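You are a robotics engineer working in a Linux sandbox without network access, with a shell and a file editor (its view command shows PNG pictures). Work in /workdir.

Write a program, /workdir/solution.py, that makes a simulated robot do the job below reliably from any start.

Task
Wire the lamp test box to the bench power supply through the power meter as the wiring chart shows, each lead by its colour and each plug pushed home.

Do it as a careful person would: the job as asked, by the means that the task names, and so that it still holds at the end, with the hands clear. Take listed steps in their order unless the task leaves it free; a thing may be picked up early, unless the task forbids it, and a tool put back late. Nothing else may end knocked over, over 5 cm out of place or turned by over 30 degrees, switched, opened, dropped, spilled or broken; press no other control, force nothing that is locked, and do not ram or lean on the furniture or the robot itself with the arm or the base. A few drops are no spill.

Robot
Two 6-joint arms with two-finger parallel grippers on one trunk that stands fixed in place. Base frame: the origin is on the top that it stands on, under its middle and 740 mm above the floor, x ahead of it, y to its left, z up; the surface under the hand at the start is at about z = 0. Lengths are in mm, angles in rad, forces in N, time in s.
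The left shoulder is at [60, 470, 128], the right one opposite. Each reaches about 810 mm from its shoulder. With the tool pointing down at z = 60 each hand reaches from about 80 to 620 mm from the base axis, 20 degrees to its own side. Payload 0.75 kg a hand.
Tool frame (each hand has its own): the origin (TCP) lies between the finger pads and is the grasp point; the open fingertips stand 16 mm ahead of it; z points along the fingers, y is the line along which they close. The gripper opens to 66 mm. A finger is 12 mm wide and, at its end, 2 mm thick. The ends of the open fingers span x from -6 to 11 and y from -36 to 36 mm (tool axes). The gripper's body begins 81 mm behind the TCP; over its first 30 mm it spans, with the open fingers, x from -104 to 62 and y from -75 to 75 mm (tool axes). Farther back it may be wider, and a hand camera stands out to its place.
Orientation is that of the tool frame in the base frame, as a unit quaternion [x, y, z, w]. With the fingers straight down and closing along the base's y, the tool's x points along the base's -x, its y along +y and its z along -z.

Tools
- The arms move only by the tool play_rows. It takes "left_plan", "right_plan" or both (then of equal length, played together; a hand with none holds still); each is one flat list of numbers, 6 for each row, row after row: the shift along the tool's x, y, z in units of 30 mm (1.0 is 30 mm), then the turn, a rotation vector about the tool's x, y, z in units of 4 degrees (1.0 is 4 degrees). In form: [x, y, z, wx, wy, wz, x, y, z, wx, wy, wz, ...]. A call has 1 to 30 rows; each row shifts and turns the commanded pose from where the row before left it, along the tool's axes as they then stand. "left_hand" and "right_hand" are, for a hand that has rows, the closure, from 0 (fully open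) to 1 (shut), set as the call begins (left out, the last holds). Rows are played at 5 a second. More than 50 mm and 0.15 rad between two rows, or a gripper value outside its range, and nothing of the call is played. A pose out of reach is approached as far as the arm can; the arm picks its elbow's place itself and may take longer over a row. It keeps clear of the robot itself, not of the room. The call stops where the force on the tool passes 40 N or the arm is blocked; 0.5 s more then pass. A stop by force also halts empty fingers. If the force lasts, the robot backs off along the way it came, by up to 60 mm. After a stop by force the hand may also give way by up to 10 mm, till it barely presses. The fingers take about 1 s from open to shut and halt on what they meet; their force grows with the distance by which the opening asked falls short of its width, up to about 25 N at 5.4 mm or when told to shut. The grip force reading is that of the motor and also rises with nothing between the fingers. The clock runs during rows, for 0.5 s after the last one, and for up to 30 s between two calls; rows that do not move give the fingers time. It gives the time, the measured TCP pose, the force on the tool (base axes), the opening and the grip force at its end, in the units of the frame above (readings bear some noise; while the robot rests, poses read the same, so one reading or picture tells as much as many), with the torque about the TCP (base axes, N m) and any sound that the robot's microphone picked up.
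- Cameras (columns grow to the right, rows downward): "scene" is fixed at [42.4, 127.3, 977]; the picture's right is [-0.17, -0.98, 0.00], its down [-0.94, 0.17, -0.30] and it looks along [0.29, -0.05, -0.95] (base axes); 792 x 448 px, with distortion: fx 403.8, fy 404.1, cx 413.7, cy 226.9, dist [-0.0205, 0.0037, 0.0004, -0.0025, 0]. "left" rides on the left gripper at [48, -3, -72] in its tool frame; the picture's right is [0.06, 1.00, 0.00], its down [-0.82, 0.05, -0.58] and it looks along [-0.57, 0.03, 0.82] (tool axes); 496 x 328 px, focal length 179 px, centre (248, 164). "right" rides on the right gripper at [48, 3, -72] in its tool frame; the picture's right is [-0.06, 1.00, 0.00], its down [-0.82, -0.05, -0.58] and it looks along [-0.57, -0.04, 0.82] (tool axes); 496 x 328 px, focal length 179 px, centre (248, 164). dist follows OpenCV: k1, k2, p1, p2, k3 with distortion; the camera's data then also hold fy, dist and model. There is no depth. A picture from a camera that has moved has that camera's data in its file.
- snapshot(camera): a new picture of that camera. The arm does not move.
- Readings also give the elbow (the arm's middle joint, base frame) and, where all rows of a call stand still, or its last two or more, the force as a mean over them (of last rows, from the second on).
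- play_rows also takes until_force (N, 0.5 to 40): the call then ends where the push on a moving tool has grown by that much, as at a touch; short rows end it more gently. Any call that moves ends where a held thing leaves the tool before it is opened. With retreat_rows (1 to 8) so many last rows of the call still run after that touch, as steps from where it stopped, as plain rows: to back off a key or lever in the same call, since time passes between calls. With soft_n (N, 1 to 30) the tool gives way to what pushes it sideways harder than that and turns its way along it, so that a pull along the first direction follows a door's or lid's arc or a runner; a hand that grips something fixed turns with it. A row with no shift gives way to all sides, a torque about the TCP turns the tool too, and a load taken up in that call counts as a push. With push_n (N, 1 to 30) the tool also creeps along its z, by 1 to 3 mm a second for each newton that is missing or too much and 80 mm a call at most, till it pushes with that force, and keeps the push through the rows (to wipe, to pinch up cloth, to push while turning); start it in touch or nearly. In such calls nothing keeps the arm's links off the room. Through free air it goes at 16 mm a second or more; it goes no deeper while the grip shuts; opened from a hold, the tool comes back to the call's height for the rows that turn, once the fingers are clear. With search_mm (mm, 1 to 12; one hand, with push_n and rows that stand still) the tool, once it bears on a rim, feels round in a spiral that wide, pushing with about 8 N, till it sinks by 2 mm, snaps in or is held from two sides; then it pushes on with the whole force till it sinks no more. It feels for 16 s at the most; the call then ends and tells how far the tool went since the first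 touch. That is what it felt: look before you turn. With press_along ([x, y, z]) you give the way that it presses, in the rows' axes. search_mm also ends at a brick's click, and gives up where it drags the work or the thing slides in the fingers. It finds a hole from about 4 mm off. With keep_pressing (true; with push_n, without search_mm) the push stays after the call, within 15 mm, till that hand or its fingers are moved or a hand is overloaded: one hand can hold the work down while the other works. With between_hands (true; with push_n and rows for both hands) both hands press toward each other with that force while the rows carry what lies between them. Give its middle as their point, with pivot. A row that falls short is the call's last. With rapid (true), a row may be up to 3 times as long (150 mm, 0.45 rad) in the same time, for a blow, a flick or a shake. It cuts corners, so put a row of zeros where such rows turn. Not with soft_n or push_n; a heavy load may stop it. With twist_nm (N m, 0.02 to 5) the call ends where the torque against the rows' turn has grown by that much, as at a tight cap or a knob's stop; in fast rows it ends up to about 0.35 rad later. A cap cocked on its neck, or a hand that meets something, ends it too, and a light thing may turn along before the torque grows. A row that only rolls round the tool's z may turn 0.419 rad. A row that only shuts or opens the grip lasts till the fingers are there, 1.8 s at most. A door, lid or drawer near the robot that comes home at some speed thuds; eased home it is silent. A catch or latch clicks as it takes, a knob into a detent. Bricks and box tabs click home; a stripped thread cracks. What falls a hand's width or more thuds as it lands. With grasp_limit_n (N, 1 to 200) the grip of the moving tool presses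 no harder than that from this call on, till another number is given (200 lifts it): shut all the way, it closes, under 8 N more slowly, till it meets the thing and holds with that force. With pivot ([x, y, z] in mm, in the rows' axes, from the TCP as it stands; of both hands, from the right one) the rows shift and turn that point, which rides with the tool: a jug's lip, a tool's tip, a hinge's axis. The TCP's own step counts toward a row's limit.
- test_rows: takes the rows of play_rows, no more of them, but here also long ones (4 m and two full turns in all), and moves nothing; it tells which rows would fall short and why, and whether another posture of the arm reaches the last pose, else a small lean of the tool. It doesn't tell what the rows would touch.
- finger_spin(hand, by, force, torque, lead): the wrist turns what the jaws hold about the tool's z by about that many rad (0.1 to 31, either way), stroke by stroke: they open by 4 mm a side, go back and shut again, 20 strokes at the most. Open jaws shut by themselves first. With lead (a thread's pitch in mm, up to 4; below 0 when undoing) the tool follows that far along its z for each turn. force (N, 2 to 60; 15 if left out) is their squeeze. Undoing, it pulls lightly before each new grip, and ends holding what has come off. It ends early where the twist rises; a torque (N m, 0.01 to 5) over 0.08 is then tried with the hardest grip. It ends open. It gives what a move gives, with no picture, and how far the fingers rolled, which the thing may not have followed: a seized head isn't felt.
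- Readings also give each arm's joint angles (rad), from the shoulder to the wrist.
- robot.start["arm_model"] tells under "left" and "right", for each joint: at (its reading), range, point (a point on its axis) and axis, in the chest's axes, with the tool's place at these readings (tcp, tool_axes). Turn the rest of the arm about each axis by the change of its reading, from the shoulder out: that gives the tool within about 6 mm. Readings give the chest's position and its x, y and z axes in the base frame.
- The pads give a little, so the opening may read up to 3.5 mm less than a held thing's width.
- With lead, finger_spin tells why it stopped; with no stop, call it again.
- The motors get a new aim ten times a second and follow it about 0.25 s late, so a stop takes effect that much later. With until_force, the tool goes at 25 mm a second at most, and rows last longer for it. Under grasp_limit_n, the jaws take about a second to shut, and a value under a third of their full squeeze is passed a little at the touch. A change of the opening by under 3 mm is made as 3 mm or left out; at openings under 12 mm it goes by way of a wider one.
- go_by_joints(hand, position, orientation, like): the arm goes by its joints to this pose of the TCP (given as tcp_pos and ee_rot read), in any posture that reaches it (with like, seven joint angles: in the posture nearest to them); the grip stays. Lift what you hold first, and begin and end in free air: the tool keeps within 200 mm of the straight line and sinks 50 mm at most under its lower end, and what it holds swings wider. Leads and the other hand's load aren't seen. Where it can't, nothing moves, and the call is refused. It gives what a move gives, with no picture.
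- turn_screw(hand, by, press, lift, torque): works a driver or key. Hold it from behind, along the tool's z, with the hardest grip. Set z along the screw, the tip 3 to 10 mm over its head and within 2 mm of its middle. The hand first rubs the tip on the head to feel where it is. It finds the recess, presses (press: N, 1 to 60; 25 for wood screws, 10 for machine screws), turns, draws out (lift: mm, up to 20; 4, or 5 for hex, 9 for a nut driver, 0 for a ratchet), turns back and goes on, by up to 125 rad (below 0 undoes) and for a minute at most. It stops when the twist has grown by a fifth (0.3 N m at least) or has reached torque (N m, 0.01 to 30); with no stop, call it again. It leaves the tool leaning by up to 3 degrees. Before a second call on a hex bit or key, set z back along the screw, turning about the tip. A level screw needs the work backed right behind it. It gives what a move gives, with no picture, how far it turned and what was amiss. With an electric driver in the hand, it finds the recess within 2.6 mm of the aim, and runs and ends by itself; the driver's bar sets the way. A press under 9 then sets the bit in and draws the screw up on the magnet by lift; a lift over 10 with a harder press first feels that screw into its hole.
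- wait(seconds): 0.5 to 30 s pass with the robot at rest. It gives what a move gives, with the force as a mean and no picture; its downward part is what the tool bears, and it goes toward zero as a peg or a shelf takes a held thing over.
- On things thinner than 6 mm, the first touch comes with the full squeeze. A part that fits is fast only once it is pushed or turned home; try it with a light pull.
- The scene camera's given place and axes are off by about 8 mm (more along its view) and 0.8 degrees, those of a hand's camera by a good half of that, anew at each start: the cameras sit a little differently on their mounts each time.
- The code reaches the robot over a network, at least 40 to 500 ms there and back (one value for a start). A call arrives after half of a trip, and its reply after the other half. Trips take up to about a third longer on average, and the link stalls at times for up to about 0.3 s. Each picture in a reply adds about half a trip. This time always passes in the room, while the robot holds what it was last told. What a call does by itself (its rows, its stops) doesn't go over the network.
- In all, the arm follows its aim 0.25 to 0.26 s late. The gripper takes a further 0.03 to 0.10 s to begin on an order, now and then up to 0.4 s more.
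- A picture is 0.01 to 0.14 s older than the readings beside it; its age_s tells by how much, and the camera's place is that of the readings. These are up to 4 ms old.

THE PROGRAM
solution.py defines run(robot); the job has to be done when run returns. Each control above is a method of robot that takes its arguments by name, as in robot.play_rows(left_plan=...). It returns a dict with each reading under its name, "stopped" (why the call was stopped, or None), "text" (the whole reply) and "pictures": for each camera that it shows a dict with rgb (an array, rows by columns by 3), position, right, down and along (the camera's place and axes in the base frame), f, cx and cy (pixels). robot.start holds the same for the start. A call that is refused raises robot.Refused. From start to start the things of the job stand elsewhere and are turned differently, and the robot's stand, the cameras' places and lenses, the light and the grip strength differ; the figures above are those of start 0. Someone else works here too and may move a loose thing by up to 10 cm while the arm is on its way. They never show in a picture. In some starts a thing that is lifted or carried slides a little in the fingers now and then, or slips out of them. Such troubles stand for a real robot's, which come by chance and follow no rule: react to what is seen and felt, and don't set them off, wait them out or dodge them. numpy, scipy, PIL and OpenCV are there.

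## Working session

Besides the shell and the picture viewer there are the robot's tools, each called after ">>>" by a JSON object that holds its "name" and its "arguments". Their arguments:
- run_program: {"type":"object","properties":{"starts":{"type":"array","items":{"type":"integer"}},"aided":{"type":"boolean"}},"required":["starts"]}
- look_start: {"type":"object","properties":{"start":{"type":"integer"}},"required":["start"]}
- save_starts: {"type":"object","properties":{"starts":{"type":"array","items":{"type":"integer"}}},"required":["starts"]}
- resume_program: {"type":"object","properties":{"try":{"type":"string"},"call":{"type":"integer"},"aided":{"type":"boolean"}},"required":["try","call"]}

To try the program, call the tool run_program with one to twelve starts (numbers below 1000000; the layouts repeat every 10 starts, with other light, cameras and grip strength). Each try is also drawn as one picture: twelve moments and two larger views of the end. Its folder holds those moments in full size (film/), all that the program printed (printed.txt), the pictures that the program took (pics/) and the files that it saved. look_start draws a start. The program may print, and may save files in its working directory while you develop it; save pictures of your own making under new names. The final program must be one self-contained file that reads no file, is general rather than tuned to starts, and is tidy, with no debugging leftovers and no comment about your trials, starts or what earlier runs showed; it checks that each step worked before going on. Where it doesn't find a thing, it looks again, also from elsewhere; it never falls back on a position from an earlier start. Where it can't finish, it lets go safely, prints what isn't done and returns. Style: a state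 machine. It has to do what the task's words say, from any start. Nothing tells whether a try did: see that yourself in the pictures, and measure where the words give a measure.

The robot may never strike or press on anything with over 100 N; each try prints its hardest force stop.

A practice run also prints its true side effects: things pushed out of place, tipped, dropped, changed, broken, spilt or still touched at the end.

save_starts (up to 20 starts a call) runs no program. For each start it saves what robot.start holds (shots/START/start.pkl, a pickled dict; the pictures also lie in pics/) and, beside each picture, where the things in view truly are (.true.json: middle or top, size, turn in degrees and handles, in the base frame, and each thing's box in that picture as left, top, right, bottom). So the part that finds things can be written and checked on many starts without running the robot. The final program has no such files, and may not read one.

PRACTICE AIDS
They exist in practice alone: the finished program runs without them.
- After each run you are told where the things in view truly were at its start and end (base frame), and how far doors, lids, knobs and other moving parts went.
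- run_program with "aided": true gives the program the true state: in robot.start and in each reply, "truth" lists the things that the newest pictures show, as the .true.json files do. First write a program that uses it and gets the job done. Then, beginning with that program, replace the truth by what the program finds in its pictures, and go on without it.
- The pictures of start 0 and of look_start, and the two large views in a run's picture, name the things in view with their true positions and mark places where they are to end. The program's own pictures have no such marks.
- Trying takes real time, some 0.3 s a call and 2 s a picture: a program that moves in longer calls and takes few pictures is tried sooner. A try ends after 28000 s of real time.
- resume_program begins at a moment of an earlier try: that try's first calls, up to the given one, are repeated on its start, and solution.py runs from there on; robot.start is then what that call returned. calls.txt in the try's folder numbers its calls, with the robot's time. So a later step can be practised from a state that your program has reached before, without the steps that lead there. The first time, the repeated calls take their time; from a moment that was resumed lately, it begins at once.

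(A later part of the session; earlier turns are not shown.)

```bash
cd /workdir && cat src/b_vision.py
```

```text
# ------------------------------------------------------------------------------------ vision

def sample(image, pixels):
    """Bilinear samples of a float image; NaN outside it."""
    flat = np.nan_to_num(pixels.reshape(-1, 2), nan=-9).clip(-9, 9999).astype(np.float32)
    padded = np.pad(flat, ((0, 1024 - len(flat) % 1024), (0, 0))).reshape(-1, 1024, 2)
    values = cv2.remap(image, padded, None, cv2.INTER_LINEAR, borderValue=(np.nan,) * 4)
    return values.reshape(-1, *image.shape[2:])[:len(flat)].reshape(pixels.shape[:-1] + image.shape[2:])


def outside_distance(points, pixels):
    """How far pixels lie outside the convex hull of some picture points (below 0: inside)."""
    hull = cv2.convexHull(points.astype(np.float32), returnPoints=False).ravel()
    corners = points[hull]
    edges = np.roll(corners, -1, 0) - corners
    normals = edges[:, ::-1] * [1, -1] / (np.linalg.norm(edges, axis=1, keepdims=True) + 1e-9)
    return (pixels @ normals.T - (corners * normals).sum(1)).max(1)


def coverage(distance, blur):
    return 0.5 - 0.5 * np.tanh(distance / blur)


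def pixels_near(points, margin, shape):
    """The whole pixels within a margin of the hull of some picture points."""
    low = np.clip(points.min(0) - margin, 0, shape[1::-1]).astype(int)
    high = np.clip(points.max(0) + margin + 1, 0, shape[1::-1]).astype(int)
    grid = np.stack(np.meshgrid(np.arange(low[0], high[0]), np.arange(low[1], high[1])), -1).reshape(-1, 2)
    return grid[outside_distance(points, grid) < margin]


class View:
    """A hand camera's picture, with the camera's place and the share of each colour per pixel."""

    def __init__(self, picture, arm, joints, opening):
        self.arm, self.joints, self.opening = arm, joints, opening
        self.rgb = picture['rgb'].astype(np.float32)
        self.focal = picture['f']
        self.centre = np.array([picture['cx'], picture['cy']]) - 0.5
        self.place()
        self.paint()

    def place(self):
        """Take the camera's place from the arm's present calibration."""
        self.position, self.axes = self.arm.camera(self.joints)

    def project(self, points):
        local = (points - self.position) @ self.axes
        return self.centre + self.focal * local[..., :2] / np.maximum(local[..., 2:], 1.0)

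    def rays(self, pixels):
        flat = (pixels - self.centre) / self.focal
        return np.concatenate([flat, np.ones_like(flat[..., :1])], -1) @ self.axes.T

    def on_level(self, pixels, height):
        rays = self.rays(pixels)
        return self.position + rays * (self.position[2] - height) / np.maximum(-rays[..., 2:], 1e-3)

    def scale_at(self, point):
        """Pixels per mm at a point."""
        return self.focal / max((point - self.position) @ self.axes[:, 2], 1.0)

    def finger_outlines(self, mount):
        outlines = []
        for side in (-1, 1):
            local = ((FINGER_OUTLINE + [0, self.opening / 2, 0]) * [1, side, 1] - mount) @ self.arm.mount_axes
            outlines.append(self.centre + self.focal * local[:, :2] / local[:, 2:])
        return outlines

    def paint(self):
        hidden = np.zeros(self.rgb.shape[:2], np.uint8)
        for side, outline in zip((-1, 1), self.finger_outlines(self.arm.mount)):
            shoulder = 0.62 * outline[0] + 0.38 * outline[1]
            foot = 2 * outline[4] - outline[3]
            shape = [shoulder, *outline[1:], foot, foot + [900 * side, 0], shoulder + [900 * side, 0]]
            cv2.fillPoly(hidden, [np.rint(shape).astype(np.int32)], 1)
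        margin = 3 if self.arm.mount_known else 21
        self.free = cv2.dilate(hidden, np.ones((margin, margin), np.uint8)) == 0
        shades = self.rgb[self.free]
        plain = shades[(shades.min(1) > 0.7 * shades.max(1)) & (shades.max(1) < 250)]
        plain = plain[plain.sum(1) >= np.median(plain.sum(1))]
        self.white = np.median(plain, 0)
        self.balanced = self.rgb / self.white
        red, green, blue = cv2.split(self.balanced)
        self.light = np.maximum(np.maximum(red, green), blue)
        top = self.light + 0.04
        shares = {'red': ((red - green) / top - 0.25 * (green - blue).clip(0) * 2 / top - 0.04) / 0.62,
                  'yellow': ((np.minimum(red, green) - blue) / top - 0.04) / 0.58,
                  'blue': ((blue - red) / top - 0.04) / 0.62}
        ground = cv2.GaussianBlur(np.where(self.free, self.light, np.float32(0.7)), (0, 0), 1)
        ground = cv2.morphologyEx(ground, cv2.MORPH_CLOSE, np.ones((37, 37)))
        grey = 1 - np.clip(2.5 * (self.light - self.balanced.min(2)) / top - 0.5, 0, 1)
        shares['black'] = grey * (0.66 - self.light / (ground + 0.02)) / 0.32
        self.share = {name: np.where(self.free, share.clip(0, 1), np.nan).astype(np.float32)
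                      for name, share in shares.items()}

    def at(self, image, points):
        return sample(image, self.project(points))


def fit_mount(views):
    """Where the camera sits on the hand, from the outline of the open fingers."""
    light = np.max([view.light for view in views], 0)
    ground = np.maximum(cv2.dilate(cv2.GaussianBlur(light, (0, 0), 1), np.ones((9, 9))), 0.6)
    dark = np.clip((ground - light) / (ground - 0.17), 0, 1)
    view = views[0]
    mount = view.arm.mount
    tips = np.vstack([outline[1:4] for outline in view.finger_outlines(mount)])
    region = pixels_near(tips, 60, light.shape)

    def distance(place, pixels):
        return np.min([outside_distance(outline, pixels) for outline in view.finger_outlines(place)], 0)

    for blur, band in ((8.0, 18), (3.0, 7), (1.2, 3)):
        pixels = region[np.abs(distance(mount, region)) < band]
        seen = (cv2.GaussianBlur(dark, (0, 0), 0.75 * blur) if blur > 2 else dark)[pixels[:, 1], pixels[:, 0]]
        fit = least_squares(lambda place: coverage(distance(place, pixels), blur) - seen, mount,
                            loss='soft_l1', f_scale=0.2, diff_step=1e-3, max_nfev=20)
        mount = fit.x
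    return mount, float(np.mean(np.abs(fit.fun)))


def cone_points(plug, cone):
    """The two rims of a piece of a plug."""
    across = unit(np.cross(plug.axis, UP + [0.01, 0.02, 0]))
    angles = np.linspace(0, 2 * np.pi, 16, endpoint=False)[:, None]
    circle = np.cos(angles) * across + np.sin(angles) * np.cross(plug.axis, across)
    return plug.middle + np.vstack([cone[0] * plug.axis + cone[1] * circle, cone[2] * plug.axis + cone[3] * circle])


def plug_silhouette(view, plug, pixels, blur):
    """How much of each pixel the plug's shell covers, and how much its bare pin."""
    shell = np.min([outside_distance(view.project(cone_points(plug, cone)), pixels) for cone in PLUG_SHELL], 0)
    pin = outside_distance(view.project(cone_points(plug, PLUG_PIN)), pixels)
    shell = coverage(shell, blur)
    return shell, coverage(pin, blur) * (1 - shell)


def fit_plug(view, plug_at, spread, hidden=None):
    """Lay a plug's silhouette over the picture. plug_at makes a plug from some numbers, each expected
    within its spread of 0. hidden tells the pixels where the plug's colour says nothing."""
    numbers = np.zeros(len(spread))
    for blur in (2.0, 1.0):
        plug = plug_at(numbers)
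        scale = view.scale_at(plug.middle)
        outline = view.project(cone_points(plug, (-27, 5.0, PLUG_TIP + 3, 5.0)))
        pixels = pixels_near(outline, 3 * scale + 2, view.light.shape)
        pixels = pixels[view.free[pixels[:, 1], pixels[:, 0]]]
        if len(pixels) < 60:
            return plug, numbers
        shares = {name: view.share[name][pixels[:, 1], pixels[:, 0]] for name in COLOURS}
        own, brass = shares[plug.colour], shares['yellow']
        others = [name for name in COLOURS if name not in (plug.colour, 'black')]
        weight = 1 - np.max([shares[name] for name in others], 0)
        if hidden:
            weight = weight * ~hidden(pixels)

        def misfit(values):
            shell, pin = plug_silhouette(view, plug_at(values), pixels, blur)
            if plug.colour == 'yellow':
                errors = [(shell + BRASS * pin - own) * weight]
            else:
                errors = [(shell - own) * weight * (1 - pin), BRASS * pin - np.minimum(brass, BRASS)]
            return np.concatenate(errors + [values / spread])

        numbers = solve(misfit, numbers, np.full(len(spread), 0.05), 8, robust=0.35)
    plug = plug_at(numbers)
    shell, pin = plug_silhouette(view, plug, pixels, 1.0)
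    own = np.maximum(own - pin, 0)
    overlap = (np.minimum(shell, own) * weight).sum() / ((np.maximum(shell, own) * weight).sum() + 1e-6)
    pin_seen = (pin * np.minimum(brass / BRASS, 1)).sum() / (pin.sum() + 2)
    plug.match = overlap + 0.2 * pin_seen
    return plug, numbers


def solve(errors_of, start, steps, rounds, robust=1e9):
    """Damped Gauss-Newton; errors beyond the robust size count less."""
    def cost(errors):
        return np.log1p((errors / robust) ** 2).sum()

    values, damping = np.array(start, float), 1e-3
    errors = errors_of(values)
    for _ in range(rounds):
        slopes = np.array([(errors_of(values + shift) - errors) / step for step, shift in zip(steps, np.diag(steps))])
        weighted = slopes / (1 + (errors / robust) ** 2)
        normal = weighted @ slopes.T
        for _ in range(5):
            change = -np.linalg.solve(normal + np.diag(damping * np.diag(normal) + 1e-9), weighted @ errors)
            trial = errors_of(values + change)
            if cost(trial) <= cost(errors):
                values, errors, damping = values + change, trial, damping / 4
                break
            damping = 8 * damping + 0.05
        if np.all(np.abs(change) < steps):
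            break
    return values


def fit_lying_plug(view, guess, free_height=False):
    heading = heading_of(guess.axis)

    def plug_at(values):
        axis = level(heading + values[2] * DEG)
        middle = guess.middle + [values[0], values[1], 0]
        if free_height:
            middle = middle + values[3] * unit(view.position - guess.middle)
        return Plug(guess.colour, middle, axis)

    return fit_plug(view, plug_at, np.array([15.0, 15.0, 40.0, 4.0])[:3 + free_height])[0]


def find_plugs(view, colour, on_bench):
    """The plugs of one colour that lie on the bench, the best match first."""
    xs, ys = np.arange(90, 470, 1.5), np.arange(-400, 560, 1.5)
    ground = np.stack(np.broadcast_arrays(xs[:, None], ys, PLUG_RADIUS), -1)
    near = np.linalg.norm(ground - view.position, axis=-1) < min(420, 2.6 * view.position[2])
    share = np.nan_to_num(view.at(view.share[colour], ground)) * (near & on_bench(ground))
    thick = cv2.GaussianBlur(share.astype(np.float32), (0, 0), 2.4)
    count, labels, stats, _ = cv2.connectedComponentsWithStats((thick > 0.56).astype(np.uint8))
    plugs = []
    for label in range(1, count):
        if not 12 < stats[label, cv2.CC_STAT_AREA] < 900:
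            continue
        for guess in plug_guesses(view, colour, ground[labels == label]):
            plugs.append(fit_lying_plug(view, guess))
    kept = []
    for plug in sorted(plugs, key=lambda plug: -plug.match - 0.3 * cable_behind(view, plug)):
        if all(np.linalg.norm(plug.middle - other.middle) > 11 and
               abs((plug.middle - other.middle) @ np.cross(UP, other.axis)) + 0.2 * np.linalg.norm(plug.middle - other.middle) > 8
               for other in kept):
            kept.append(plug)
    return [plug for plug in kept if plug.match > 0.72 and cable_behind(view, plug) > 0 and
            np.isfinite(view.at(view.share[colour], plug.middle + np.outer([-26, 0, 24], plug.axis))).all()]


def cable_behind(view, plug):
    """From -1 to 1, how much more a cable leaves the plug's tail than its tip."""
    found = []
    for start, way in ((PLUG_TAIL, -1), (PLUG_TIP - 4, 1)):
        fans = np.array([way * rot_z(bend * DEG) @ plug.axis for bend in range(-40, 41, 4)])
        spots = plug.middle + start * plug.axis - 2 * UP + fans[:, None] * np.arange(9, 28, 3)[:, None]
        shares = view.at(view.share[plug.colour], spots)
        found.append(np.where(np.isnan(shares), 0.3, shares).mean(1).max())
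    return found[0] - found[1]


def plug_guesses(view, colour, spots):
    """Ways in which a plug could lie on a thick patch of its colour, each both ways round."""
    inside = [(s, t) for s in (-10, -5, 0, 5, 10) for t in (-4, 0, 4)]
    outside = [(s, t) for s in (-10, -5, 0, 5, 10) for t in (-10, 10)] + [(s, t) for s in (-20, 20) for t in (-6, 6)]
    pattern = np.array(inside + outside, float)
    signs = np.r_[np.full(len(inside), 1 / len(inside)), np.full(len(outside), -0.6 / len(outside))]
    headings = np.arange(0, np.pi, 7.5 * DEG)
    offsets = np.array([np.outer(pattern[:, 0], level(h)) + np.outer(pattern[:, 1], level(h + np.pi / 2)) for h in headings])
    scores = np.nan_to_num(view.at(view.share[colour], spots[:, None, None] + offsets)) @ signs
    guesses = []
    while len(guesses) < 4 and scores.max() > 0.45:
        spot, heading = np.unravel_index(scores.argmax(), scores.shape)
        axis = level(headings[heading])
        guesses += [Plug(colour, spots[spot], axis), Plug(colour, spots[spot], -axis)]
        away = spots - spots[spot]
        scores[(np.abs(away @ axis) < 22) & (np.abs(away @ np.cross(UP, axis)) < 10)] = 0
    return guesses


def collar_score(view, centres, heading, colour, upper_half=False):
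    """From 0 to 1, how plainly a collar of this colour stands at each centre; NaN where unseen."""
    angles = np.linspace(0, np.pi, 8) if upper_half else np.linspace(0, 2 * np.pi, 12, endpoint=False)
    circle = np.outer(np.cos(angles), level(heading + np.pi / 2)) + np.outer(np.sin(angles), UP)
    image = view.share['red'] if colour == 'red' else np.where(view.free, view.light, np.nan).astype(np.float32)
    inner, outer = (view.at(image, centres[..., None, :] + radius * circle) for radius in (7.2, 12.0))
    contrast = (inner - outer) / 0.6 if colour == 'red' else (1 - inner / (outer + 0.01)) / 0.35
    seen = np.isfinite(contrast).mean(-1)
    return np.where(seen > 0.6, np.nan_to_num(contrast).clip(-0.5, 1).mean(-1) / (seen + 1e-6), np.nan)


def face_kind(view, box):
    """Which box a front face belongs to, by its colour."""
    spots = np.array([box.point(0, offset + side, height) for offset, _ in BOX_SOCKETS[box.name]
                      for side in (-16, 16) for height in (26, 36, 44)])
    pixels = view.project(spots)
    shades = sample(view.balanced, pixels)[np.isfinite(sample(view.share['red'], pixels))]
    if len(shades) < 4:
        return None
    red, green, blue = np.median(shades, 0)
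    if green > 1.35 * red:
        return 'lamp'
    return 'meter' if red > 1.05 * blue and green > 0.33 else 'supply' if green < 0.6 else None


def find_boxes(view, filled=()):
    """The boxes whose sockets show in a picture. filled lists the sockets that hold a plug."""
    step = 2.0
    xs, ys = np.arange(280, 530, step), np.arange(-340, 520, step)
    grid = np.stack(np.broadcast_arrays(xs[:, None], ys, SOCKET_HEIGHT), -1)
    wanted = (np.linalg.norm(grid - view.position, axis=-1) < 380) & np.isfinite(view.at(view.share['red'], grid))
    maps = {}
    for colour in ('red', 'black'):
        for half in {False, bool(filled)}:
            scores = np.full(wanted.shape, np.nan, np.float32)
            scores[wanted] = np.fmax(*[collar_score(view, grid[wanted], h * DEG, colour, half) for h in (-15, 15)])
            maps[colour, half] = np.where(np.isnan(scores), np.nan, cv2.dilate(np.nan_to_num(scores), np.ones((3, 3))))
    boxes = []
    for name, sockets in BOX_SOCKETS.items():
        trials = []
        for heading in np.arange(-45, 46, 3) * DEG:
            layers = []
            for index, (offset, colour) in enumerate(sockets):
                shift = np.rint(-offset * level(heading + np.pi / 2)[:2] / step).astype(int)
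                layers.append(np.roll(maps[colour, (name, index) in filled], shift, (0, 1)))
            seen = np.isfinite(layers).sum(0)
            total = np.nansum(layers, 0) / np.maximum(seen, 1) + 0.03 * seen
            total[(seen < min(3, len(sockets))) | (np.fmin.reduce(layers) < 0.55)] = 0
            for _ in range(3):
                i, j = np.unravel_index(total.argmax(), total.shape)
                if total[i, j] > 0.72:
                    trials.append((total[i, j] - 0.02 * abs(heading), Box(name, grid[i, j] * [1, 1, 0], heading)))
                total[:, max(j - 12, 0):j + 13] = 0
        trials.sort(key=lambda trial: -trial[0])
        boxes += [box for box in [next((box for _, box in trials if face_kind(view, box) == name), None)] if box]
    return boxes


def fit_collar(view, guess, heading, hidden=None):
    """The middle of a socket from its collar's outer edge, and the edge's contrast over the misfit.
    hidden tells, for some pixels, which of them something else covers."""
    inward, left = level(heading), level(heading + np.pi / 2)
    sight = unit(guess - view.position)
    across = unit(np.cross(sight, UP))
    frame = np.array([across, np.cross(across, sight), sight])
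    scale = view.scale_at(guess)
    angles = np.linspace(0, 2 * np.pi, 16, endpoint=False)
    circle = np.outer(np.cos(angles), left) + np.outer(np.sin(angles), UP)

    def radii(values, rays):
        centre = guess + values @ frame
        hits = view.position + rays * ((centre - view.position) @ inward / (rays @ inward))[:, None]
        return np.linalg.norm(hits - centre, axis=1)

    values, quality = np.zeros(3), 0.0
    for blur in (1.6, 1.0):
        pixels = pixels_near(view.project(guess + values @ frame + 13.5 * circle), 1, view.light.shape)
        radius = radii(values, view.rays(pixels))
        usable = (radius > 5.5) & (radius < 13.5) & view.free[pixels[:, 1], pixels[:, 0]]
        if hidden:
            usable &= ~hidden(pixels)
        if usable.sum() < 0.3 * len(pixels) or usable.sum() < 25:
            return guess, 0.0
        pixels = pixels[usable]
        rays, shades = view.rays(pixels), view.balanced[pixels[:, 1], pixels[:, 0]]
        slope = (pixels - pixels.mean(0)) / (10 * scale)

        def misfit(trial):
            nonlocal quality
            inside = coverage((radii(trial, rays) - COLLAR_RADIUS) * scale, blur)[:, None]
            terms = np.hstack([inside, 1 - inside, (1 - inside) * slope])
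            colours = np.linalg.lstsq(terms, shades, rcond=None)[0]
            errors = (terms @ colours - shades) / (np.linalg.norm(colours[0] - colours[1]) + 0.01)
            quality = 1 / np.sqrt(3 * np.mean(errors ** 2))
            return np.r_[errors.ravel(), trial[2] / 60]

        values = solve(misfit, values, np.array([0.02, 0.02, 0.1]), 10, robust=0.25)
    misfit(values)
    return guess + values @ frame, quality
```

```bash
cd /workdir && cat src/c_arm.py src/d_scene.py
```

```text
# -------------------------------------------------------------------------------------- arms

UPPER_ARM, ELBOW_BEND, FOREARM, WRIST_TO_TCP = np.hypot(300, 60), np.arctan2(60, 300), 300.0, 199.8
JOINT_LOW = np.array([-3.0, -1.75, 0.52, -2.9, 0.25, -2.95])
JOINT_HIGH = np.array([3.0, 1.17, 2.75, 2.9, 2.12, 2.95])
STIFFNESS = np.array([72.0, 260.0, 250.0, 60.0, 160.0, 40.0])  # of the joints' servos, N m / rad
STICTION = np.array([3.0, 7.0, 7.0, 1.5, 1.5, 3.0]) / 1000  # how far a joint stops short of its aim


def stance(position, heading, tilt, lean=0.0):
    """A pose of the tool: its place, and the three angles of tool_axes."""
    return np.r_[position, heading, tilt, lean]


def raised(pose, height):
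    return pose + [0, 0, height, 0, 0, 0]


def hand_balls(opening):
    """The hand as balls (x, y, z, radius) in tool axes; the first six are its fingertips."""
    half = opening / 2
    balls = [(x, side * (half + 1), 14, 2) for x in (-1, 2.5, 6) for side in (-1, 1)]
    for side in (-1, 1):
        for z, thick, width in ((2, 4, 8), (-12, 7, 12), (-27, 10, 17), (-44, 13, 23), (-64, 13, 25)):
            balls += [(1 + x * max(width - thick, 0), side * (half + thick + 1), z, thick + 1) for x in (-1, 1)]
    balls += [(x, y, -94, 16) for x in (-24, 14) for y in (-63, -38, -13, 13, 38, 63)]
    balls += [(48, 0, -80, 17), (-52, 0, -122, 26), (-10, 0, -130, 38), (0, 0, -170, 46), (0, 0, -210, 48)]
    balls += [(-84, y, z, 22) for y in (-11, 11) for z in (-100, -120)]
    return np.array(balls, float)


def block_distance(points, box, low, high):
    local = (points - box.foot) @ rot_z(box.heading)
    beyond = np.maximum(np.array(low) - local, local - np.array(high))
    return np.linalg.norm(beyond.clip(0), axis=-1) + beyond.max(-1).clip(None, 0)


def box_distance(points, box):
    width, depth, height = BOX_SIZE[box.name]
    distance = block_distance(points, box, (0, -width / 2, -50), (depth, width / 2, height))
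    if box.name == 'supply':
        knobs = block_distance(points, box, (-13, -55, 63), (0, -31, 117))
        distance = np.minimum(distance, knobs)
    return distance


def ball_gap(first, second):
    return (np.linalg.norm(first[:, None, :3] - second[:, :3], axis=-1) - first[:, None, 3] - second[:, 3]).min()


class Arm:
    """One arm. Joint angles are as the motors read them; poses are where the tool truly is."""

    def __init__(self, name, reading):
        self.name = name
        self.side = 1 if name == 'left' else -1
        self.shoulder = np.array([60.0, 470.0 * self.side, 128.0])
        self.offsets = np.zeros(6)
        self.read(reading)
        picture = reading['pictures'][name]
        axes = Rotation.from_quat(reading[name + '_ee_rot']).as_matrix()
        given = axes.T @ np.column_stack([picture['right'], picture['down'], picture['along']])
        self.mount = axes.T @ (np.array(picture['position']) - reading[name + '_tcp_pos'])
        self.mount_axes = Rotation.from_matrix(given).as_matrix()
        self.mount_known = False
        self.mount_turn = np.zeros(3)
        self.aim = self.joints.copy()
        self.lag, self.way = np.zeros(6), np.zeros(6)
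        self.closure = 0.0

    def read(self, reading):
        self.joints = np.delete(np.array(reading[self.name + '_joint angles'], float), 2)
        self.opening = float(reading[self.name + '_width'])
        self.force = np.array(reading.get(self.name + '_mean force', reading[self.name + '_force']), float)

    def chain(self, angles):
        """The tool's place and axes, the elbow, the wrist, and the joints' axes."""
        way = -self.side
        waist = rot_z(way * angles[0])
        elbow = self.shoulder + UPPER_ARM * waist @ rot_y(angles[1] + ELBOW_BEND) @ UP
        forearm = waist @ rot_y(angles[1] + angles[2])
        wrist = elbow + FOREARM * forearm[:, 2]
        rolled = forearm @ rot_z(way * angles[3])
        axes = rolled @ rot_y(angles[4]) @ rot_z(way * angles[5])
        pivots = np.array([way * UP, waist[:, 1], waist[:, 1], way * forearm[:, 2], rolled[:, 1], way * axes[:, 2]])
        return wrist + WRIST_TO_TCP * axes[:, 2], axes, elbow, wrist, pivots

    def tool(self, joints=None):
        return self.chain((self.joints if joints is None else joints) + self.offsets)[:2]

    def pose(self):
        position, axes = self.tool()
        best = Rotation.from_matrix(axes @ rot_y(np.pi).T).as_euler('ZXY')
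        return stance(position, best[0], -best[2], best[1])

    def camera(self, joints):
        position, axes = self.tool(joints)
        return position + axes @ self.mount, axes @ self.mount_axes @ turn(self.mount_turn)

    def joints_for(self, pose):
        """The joint angles of a pose; None if it is out of reach."""
        way, axes = -self.side, tool_axes(*pose[3:])
        wrist = pose[:3] - WRIST_TO_TCP * axes[:, 2] - self.shoulder
        cosine = (wrist @ wrist - UPPER_ARM ** 2 - FOREARM ** 2) / (2 * UPPER_ARM * FOREARM)
        if abs(cosine) >= 1:
            return None
        bend, azimuth = np.arccos(cosine), heading_of(wrist)
        upper = np.arctan2(np.hypot(*wrist[:2]), wrist[2]) - np.arctan2(FOREARM * np.sin(bend), UPPER_ARM + FOREARM * cosine)
        hand = (rot_z(azimuth) @ rot_y(upper + bend)).T @ axes
        return np.array([way * azimuth, upper - ELBOW_BEND, bend + ELBOW_BEND, way * np.arctan2(hand[1, 2], hand[0, 2]),
                         np.arccos(hand[2, 2]), way * np.arctan2(hand[2, 1], -hand[2, 0])]) - self.offsets

    def room(self, pose):
        """How far a pose keeps from the joints' limits (below 0: out of reach)."""
        joints = self.joints_for(pose)
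        return -1.0 if joints is None else min((joints - JOINT_LOW).min(), (JOINT_HIGH - joints).min())

    def bracing(self, joints, force, point):
        """How far the aims must lead the joints for the soft servos to put a force on a point."""
        _, _, elbow, wrist, pivots = self.chain(joints + self.offsets)
        origins = np.array([self.shoulder, self.shoulder, elbow, wrist, wrist, wrist])
        return np.cross(pivots, point - origins) @ force / 1000 / STIFFNESS

    def balls(self, joints, opening):
        """The hand and the forearm as balls (x, y, z, radius)."""
        position, axes, elbow, wrist, _ = self.chain(joints + self.offsets)
        hand = hand_balls(opening)
        hand[:, :3] = position + hand[:, :3] @ axes.T
        forearm = np.linspace(wrist, elbow, 7)[1:]
        return np.vstack([hand, np.column_stack([forearm, np.full(6, 42.0)])])

    def line(self, start, end, step):
        """Joint angles along a straight move, short enough for one row each; None if out of reach."""
        start, end = start.copy(), end.copy()
        for pose in (start, end):
            outward = heading_of(pose[:3] - WRIST_TO_TCP * tool_axes(*pose[3:])[:, 2] - self.shoulder)
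            pose[3] = outward + wrap(pose[3] - outward)
        change = end - start
        count = int(np.ceil(max(np.linalg.norm(change[:3]) / step, np.linalg.norm(change[3:]) / min(0.11, step / 200), 1)))
        path = [self.joints_for(start + change * k / count) for k in range(count + 1)]
        if any(joints is None for joints in path) or np.abs(np.diff(path, axis=0)).max() > 0.5:
            return None
        inside = (np.array(path[1:]) > JOINT_LOW - 0.05) & (np.array(path[1:]) < JOINT_HIGH + 0.05)
        return path[1:] if inside[len(inside) // 4:].all() else None


def clearance(arm, joints, opening, boxes, other=None):
    """The least gap between the arm and the boxes, the bench and the other arm's balls.
    The fingertips may touch the bench."""
    balls = arm.balls(joints, opening)
    gaps = [(balls[6:, 2] - balls[6:, 3]).min() + 6]
    gaps += [(box_distance(balls[:, :3], box) - balls[:, 3]).min() for box in boxes]
    if other is not None:
        gaps.append(ball_gap(balls, other) - 8)
    return min(gaps)


# ------------------------------------------------------------------- putting pictures together

def socket_sightings(view, boxes, filled=()):
    """(view, box name, socket, pixel) for each empty socket of these boxes that shows well."""
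    sightings = []
    for box in boxes:
        for index, (_, colour) in enumerate(BOX_SOCKETS[box.name]):
            if (box.name, index) not in filled and view.scale_at(box.socket(index)) > 0.5:
                centre, quality = fit_collar(view, box.socket(index), box.heading)
                if quality > 3.5 and collar_score(view, centre, box.heading, colour) > 0.5:
                    sightings.append((view, box.name, index, view.project(centre)))
    return sightings


def calibrate(arms, boxes, sockets, marks):
    """Fit the joints' offsets, the cameras' tilt and the boxes' places to all sightings.
    marks holds, for each plug seen more than once, its (view, pixel) pairs."""
    names = list(boxes)
    views = {sighting[0] for sighting in sockets} | {view for mark in marks for view, _ in mark}
    spread = np.tile([0.8, 0.9, 0.9, 2.2, 1.7, 1.7, 0.4, 0.4, 0.4], len(arms))
    start = [np.r_[arm.offsets, arm.mount_turn] / DEG for arm in arms]
    start += [np.r_[boxes[name].foot[:2], boxes[name].heading / DEG] for name in names]

    def misfit(values):
        for arm, part in zip(arms, values[:len(spread)].reshape(-1, 9) * DEG):
            arm.offsets, arm.mount_turn = part[:6], part[6:]
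        for name, (x, y, heading) in zip(names, values[len(spread):].reshape(-1, 3)):
            boxes[name] = Box(name, np.array([x, y, 0.0]), heading * DEG)
        for view in views:
            view.place()
        errors = [view.project(boxes[name].socket(index)) - pixel for view, name, index, pixel in sockets]
        for mark in marks:
            spots = [view.on_level(pixel, PLUG_RADIUS) for view, pixel in mark]
            spot = np.average(spots, 0, [view.scale_at(spot) ** 2 for (view, _), spot in zip(mark, spots)])
            errors += [0.7 * (view.project(spot) - pixel) for view, pixel in mark]
        return np.concatenate(errors + [0.7 * values[:len(spread)] / spread])

    values = np.concatenate(start)
    for robust in (6.0, 1.5):
        values = solve(misfit, values, np.full(len(values), 0.01), 8, robust)
    return float(np.median(np.abs(misfit(values))))


def group_plugs(found):
    """Sort (view, plug) pairs into groups that show the same plug, the nearest view first."""
    groups = []
    for view, plug in sorted(found, key=lambda pair: -pair[0].scale_at(pair[1].middle) * pair[1].match ** 2):
        for group in groups:
            first = group[0][1]
            if first.colour == plug.colour and np.linalg.norm(first.middle - plug.middle) < 13:
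                group.append((view, plug))
                break
        else:
            groups.append([(view, plug)])
    return groups


def chart_votes(view, middle):
    """Scan lines across the chart; each that cuts eight wires, two of a colour, gives their order."""
    votes = []
    across = np.arange(260, -261, -1.0)
    for slope in (-0.06, -0.03, 0.0, 0.03, 0.06):
        heights = np.arange(150, 340, 2.0)[:, None] + slope * across
        points = np.stack(np.broadcast_arrays(middle[0], middle[1] + across, heights), -1)
        shown = np.isfinite(view.at(view.share['red'], points))
        for line, visible in zip(view.at(view.balanced, points), shown):
            order = wires_cut(np.where(visible[:, None], line, np.nan))
            if all(order.count(colour) == 2 for colour in COLOURS):
                votes.append(order)
    return votes


def wires_cut(line):
    """The colours of the thin strokes that a line of samples crosses on white paper."""
    line = np.nan_to_num(line).astype(np.float32)
    paper = cv2.morphologyEx(line[None], cv2.MORPH_CLOSE, np.ones((1, 19)))[0]
    ink = 1 - line / (paper + 0.02)
    on_paper = cv2.erode(paper.min(1)[None], np.ones((1, 9)))[0] > 0.55
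    count, labels = cv2.connectedComponents(((ink.max(1) > 0.25) & on_paper).astype(np.uint8)[None])
    order = []
    for label in range(1, count):
        taken = ink[labels[0] == label].sum(0)
        shades = {'red': (0.15, 0.85, 0.85), 'black': (1, 1, 1), 'yellow': (0.05, 0.25, 0.9), 'blue': (0.85, 0.6, 0.2)}
        if 2 <= (labels == label).sum() <= 14:
            order.append(max(shades, key=lambda colour: unit(np.array(shades[colour])) @ taken))
    return tuple(order)


def clutter(view, plug):
    """How much of other cables lies across a plug's body or where the fingers must go."""
    across = np.cross(UP, plug.axis)
    along = np.arange(-15, 8, 2.0)[:, None, None] * plug.axis
    others = [colour for colour in COLOURS if colour != plug.colour]
    beside = plug.middle + along + np.array([-14, -12, -10, 10, 12, 14])[:, None] * across - 2 * UP
    over = plug.middle + along + np.array([-3, 0, 3])[:, None] * across + 3 * UP
    total = 0.0
    for spots, colours in ((beside, COLOURS), (over, others)):
        shares = np.nan_to_num([view.at(view.share[colour], spots) for colour in colours]).max(0)
        total += (shares > 0.6).mean()
    return total


@dataclass
class Grip:
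    """A plug in the fingers: its middle in tool axes, and the tilt and swing that make it level."""
    colour: str
    middle: np.ndarray
    tilt: float
    swing: float = 0.0

    def plug(self, position, axes):
        axis = tool_axes(0, self.tilt).T @ level(self.swing)
        return Plug(self.colour, position + axes @ self.middle, axes @ axis)

    def stance_for(self, tip, heading, lean):
        """The tool's pose that lays the plug level along a heading, its tip on a point."""
        angles = heading - self.swing * np.cos(lean), self.tilt + self.swing * np.sin(lean), lean
        return stance(tip - self.plug(np.zeros(3), tool_axes(*angles)).tip, *angles)


def fit_grip(view, grip, spread, hidden=None):
    """How the plug lies in the fingers now, and how well that matches the picture."""
    tool = view.arm.tool(view.joints)
    frame = tool_axes(0, grip.tilt)

    def grip_at(values):
        return Grip(grip.colour, grip.middle + values[:3] @ frame, grip.tilt + values[3] * DEG, grip.swing + values[4] * DEG)

    plug, values = fit_plug(view, lambda values: grip_at(values).plug(*tool), np.array(spread, float), hidden)
    return grip_at(values), plug.match
```

```bash
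cd /workdir && cat src/e_robot.py src/z_dev.py
```

```text
# ------------------------------------------------------------------------------------ motion

class Trouble(Exception):
    """A step did not work out."""


class Body:
    """The two arms and what they hear: plays moves, and keeps them clear of the boxes."""

    def __init__(self, robot):
        self.robot = robot
        self.left, self.right = Arm('left', robot.start), Arm('right', robot.start)
        self.boxes = {}
        self.sounds = []

    def other(self, arm):
        return self.right if arm is self.left else self.left

    def look(self, arm):
        picture = self.robot.snapshot(camera=arm.name)['pictures'][arm.name]
        view = View(picture, arm, arm.joints.copy(), arm.opening)
        dump(view, picture)  #D
        return view

    def play(self, arm, aims, still=1, closure=None, **options):
        """Play joint aims as rows. Gives why the robot stopped, or None."""
        steps, last = [], arm.aim
        for aim in aims:
            (start, start_axes), (end, end_axes) = arm.chain(last)[:2], arm.chain(aim)[:2]
            size = max(np.linalg.norm(end - start) / 42, np.linalg.norm(turn_between(start_axes, end_axes)) / 0.13)
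            steps += list(np.linspace(last, aim, int(size) + 2)[1:])
            last = aim
        steps += [last] * still
        if closure is not None:
            arm.closure = options[arm.name + '_hand'] = closure
        for first in range(0, len(steps), 30):
            part = [arm.aim] + steps[first:first + 30]
            poses = [arm.chain(aim)[:2] for aim in part]
            rows = [np.r_[axes.T @ (goal - position) / 30, turn_between(axes, goal_axes) / (4 * DEG)]
                    for (position, axes), (goal, goal_axes) in zip(poses, poses[1:])]
            reply = self.robot.play_rows(**{arm.name + '_plan': np.concatenate(rows).tolist()}, **options)
            arm.aim = part[-1]
            self.take(reply)
            trace(arm, reply)  #D
            if reply['stopped']:
                reached = np.argmin([np.abs(aim - arm.lag - arm.joints).max() for aim in part])
                arm.aim = arm.joints.copy() if 'now the measured' in reply['text'] else part[reached]
                arm.lag, arm.way = np.zeros(6), np.zeros(6)
                return reply['stopped']
        return None

    def take(self, reply):
        self.left.read(reply)
        self.right.read(reply)
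        self.sounds += [line for line in reply['text'].splitlines() if 'heard' in line]

    def follow(self, arm, path, free=True, **options):
        """Move along joint angles, leading each joint by what its friction holds it back."""
        aims, last = [], arm.joints
        for joints in path:
            way = np.where(np.abs(joints - last) > 0.0011, np.sign(joints - last), arm.way)
            arm.lag, arm.way = arm.lag + (way - arm.way) * STICTION, way
            last = np.where(np.abs(joints - last) > 0.0011, joints, last)
            aims.append(joints + arm.lag)
        stopped = self.play(arm, aims, **options)
        if free and not stopped:
            arm.lag = (arm.aim - arm.joints).clip(-0.04, 0.04)
        return stopped

    def go(self, arm, pose, step=12.0, **options):
        path = arm.line(arm.pose(), pose, step)
        if path is None:
            raise Trouble(f'the {arm.name} hand cannot reach its place')
        return self.follow(arm, path, **options)

    def settle(self, arm, pose, within):
        for _ in range(4):
            if np.linalg.norm(arm.tool()[0] - pose[:3]) < within:
                break
            self.go(arm, pose)

    def grip(self, arm, closure):
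        self.play(arm, [], still=2 + int(5 * abs(closure - arm.closure)), closure=closure)

    def gap(self, arm, joints, opening=None, alone=False):
        other = self.other(arm)
        return clearance(arm, joints, arm.opening if opening is None else opening, self.boxes.values(),
                         None if alone else other.balls(other.joints, other.opening))

    def route(self, arm, goal, step, grip=None):
        """Joint angles of the shortest clear way to a pose: straight, or up, across and down."""
        start, goal_joints = arm.pose(), arm.joints_for(goal)
        if goal_joints is None:
            return None
        need = min(8.0, self.gap(arm, arm.joints) - 1, self.gap(arm, goal_joints) - 1)
        lowest = min(start[2], goal[2], 70.0) - 2
        choices = []
        for height in (75, 105, 135, 170, 210):
            ends = [raised(pose, max(height - pose[2], 0)) for pose in (start, goal)]
            choices.append(ends)
            for back, tilt in ((40, 10), (90, 0)):
                middle = (ends[0] + ends[1]) / 2
                outward = heading_of(middle[:3] - arm.shoulder)
                heading = outward + (wrap(start[3] - outward) + wrap(goal[3] - outward)) / 2
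                choices.append([ends[0], stance(middle[:3] - [back, 0, 0], heading, tilt * DEG), ends[1]])
        for vias in choices:
            corners = [start] + [via for via in vias if np.abs(via - start).max() > 1 and np.abs(via - goal).max() > 1] + [goal]
            legs = [arm.line(first, second, step) for first, second in zip(corners, corners[1:])]
            if any(leg is None for leg in legs):
                continue
            path = [joints for leg in legs for joints in leg]
            between = [(first + second) / 2 for first, second in zip(path, path[1:])]
            if all(self.passes(arm, joints, need, lowest, grip) for joints in path + between):
                return path
        return None

    def passes(self, arm, joints, need, lowest, grip):
        position, axes = arm.tool(joints)
        if grip and min(box_distance(grip.plug(position, axes).tip, box) for box in self.boxes.values()) < 8:
            return False
        return position[2] > lowest and self.gap(arm, joints) > need

    def travel(self, arm, goal, grip=None, **options):
        path = self.route(arm, goal, 22.0 if grip else 36.0, grip)
        if path is None:
            raise Trouble(f'the {arm.name} hand finds no clear way')
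        stopped = self.follow(arm, path, still=2, **options)
        if stopped:
            raise Trouble(f'the {arm.name} hand was stopped on its way: {stopped}')

    def park(self, arm):
        place = stance([270, 400 * arm.side, 215], -0.25 * arm.side, 0.0)
        if np.linalg.norm(arm.tool()[0] - place[:3]) > 25:
            self.travel(arm, place)



# ---- development only
import os, pickle, time, traceback, copy
np.set_printoptions(suppress=True, linewidth=220, legacy='1.25')
_dev = dict(calls=0, pics=0, log=None, t=0, truth=None, t0=time.time())
def log(*a):
    if _dev['log'] is None: _dev['log'] = open('log.txt', 'a', buffering=1)
    print(*a, file=_dev['log'])
class Counted:
    def __init__(s, robot): s._r = robot; s.start = robot.start; s.Refused = robot.Refused
    def __getattr__(s, name):
        f = getattr(s._r, name)
        def call(**kw):
            _dev['calls'] += 1; r = f(**kw); _dev['t'] = r.get('t', _dev['t'])
            if name == 'snapshot': _dev['truth'] = r.get('truth')
            return r
        return call
def trace(arm, reply):
    skip = ('t:', 'chest') + tuple(h + k for h in ('left', 'right') for k in ('_tcp', '_ee', '_force', '_moment', '_width', '_gripper', '_joint', '_elbow', ' joints allow', '_mean'))
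    extra = [l for l in reply['text'].split('\n') if l and not l.startswith(skip) and 'stops so far' not in l]
    log(f"      . {_dev['calls']} {arm.name[0]}", arm.tool()[0].round(1), 'lead', ((arm.aim - arm.joints) * 1000).round().astype(int), 'F', arm.force, 'w', arm.opening, *extra)
def dump(view, picture):
    _dev['pics'] += 1; view.n = _dev['pics']
    pickle.dump(dict(picture=picture, arm=copy.deepcopy(view.arm), joints=view.joints, opening=view.opening, truth=_dev['truth']), open(f'v{view.n:03d}.pkl', 'wb'))
    cv2.imwrite(f'v{view.n:03d}.png', picture['rgb'][:, :, ::-1])
    log(f"      * {_dev['calls']} v{view.n:03d} {view.arm.name}")
def note(view, plug=None, socket=None):
    u = view.project(plug.middle + 8 * plug.axis); k = 4
    M = np.array([[k, 0, 160 - k * u[0]], [0, k, 240 - k * u[1]]])
    im = cv2.warpAffine((255 * (view.rgb[:, :, ::-1] / 255) ** .7).astype(np.uint8), M, (320, 480), flags=cv2.INTER_CUBIC)
    def draw(P, c):
        for p in P: cv2.circle(im, tuple(np.rint(((p - u) * k + [160, 240]) * 4).astype(int).tolist()), 3, c, -1, cv2.LINE_AA, 2)
    for cone in (PLUG_SHELL[0], PLUG_SHELL[1], PLUG_PIN):
        P = view.project(cone_points(plug, cone)); draw(P[cv2.convexHull(P.astype(np.float32), returnPoints=False).ravel()], (0, 255, 0))
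    if socket:
        a = np.linspace(0, 6.283, 24)[:, None]
        draw(view.project(socket[0] + COLLAR_RADIUS * (np.cos(a) * level(socket[1] + np.pi / 2) + np.sin(a) * UP)), (255, 255, 0)); draw([view.project(socket[0])], (255, 255, 0))
    cv2.putText(im, f'v{view.n:03d}', (4, 470), 0, .6, (255, 0, 255), 1)
    cv2.imwrite(f'n{view.n:03d}.png', im)
def show_grip(g): return (g.middle @ tool_axes(0, g.tilt).T).round(1), round(g.tilt / DEG, 1), round(g.swing / DEG, 1)
def mark(job, state):
    log(f"== {state.__name__} call {_dev['calls']} t {_dev['t']} real {time.time() - _dev['t0']:.0f}")
    robot, job.body.robot = job.body.robot, None
    try: pickle.dump((job.__dict__, state.__name__, _dev['pics']), open(f"state{_dev['calls']:04d}_{state.__name__}.pkl", 'wb'))
    except Exception as e: log('no state saved', e)
    job.body.robot = robot
def dev_run(robot):
    import sys, types
    mod = sys.modules.setdefault(Job.__module__, types.ModuleType(Job.__module__))
    for c in (Arm, Body, Box, Plug, Grip, Move, View): setattr(mod, c.__name__, c)
    job = Job(robot)
    if RESUME:
        d, name, _dev['pics'] = pickle.load(open('/workdir/runs/' + RESUME, 'rb')); job.__dict__.update(d); job.body.robot = robot
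        _dev['calls'] = int(RESUME.split('state')[-1][:4]); job.survey = getattr(job, name)
    try: job.run()
    except Exception: log(traceback.format_exc()); print(traceback.format_exc()[-600:])
```

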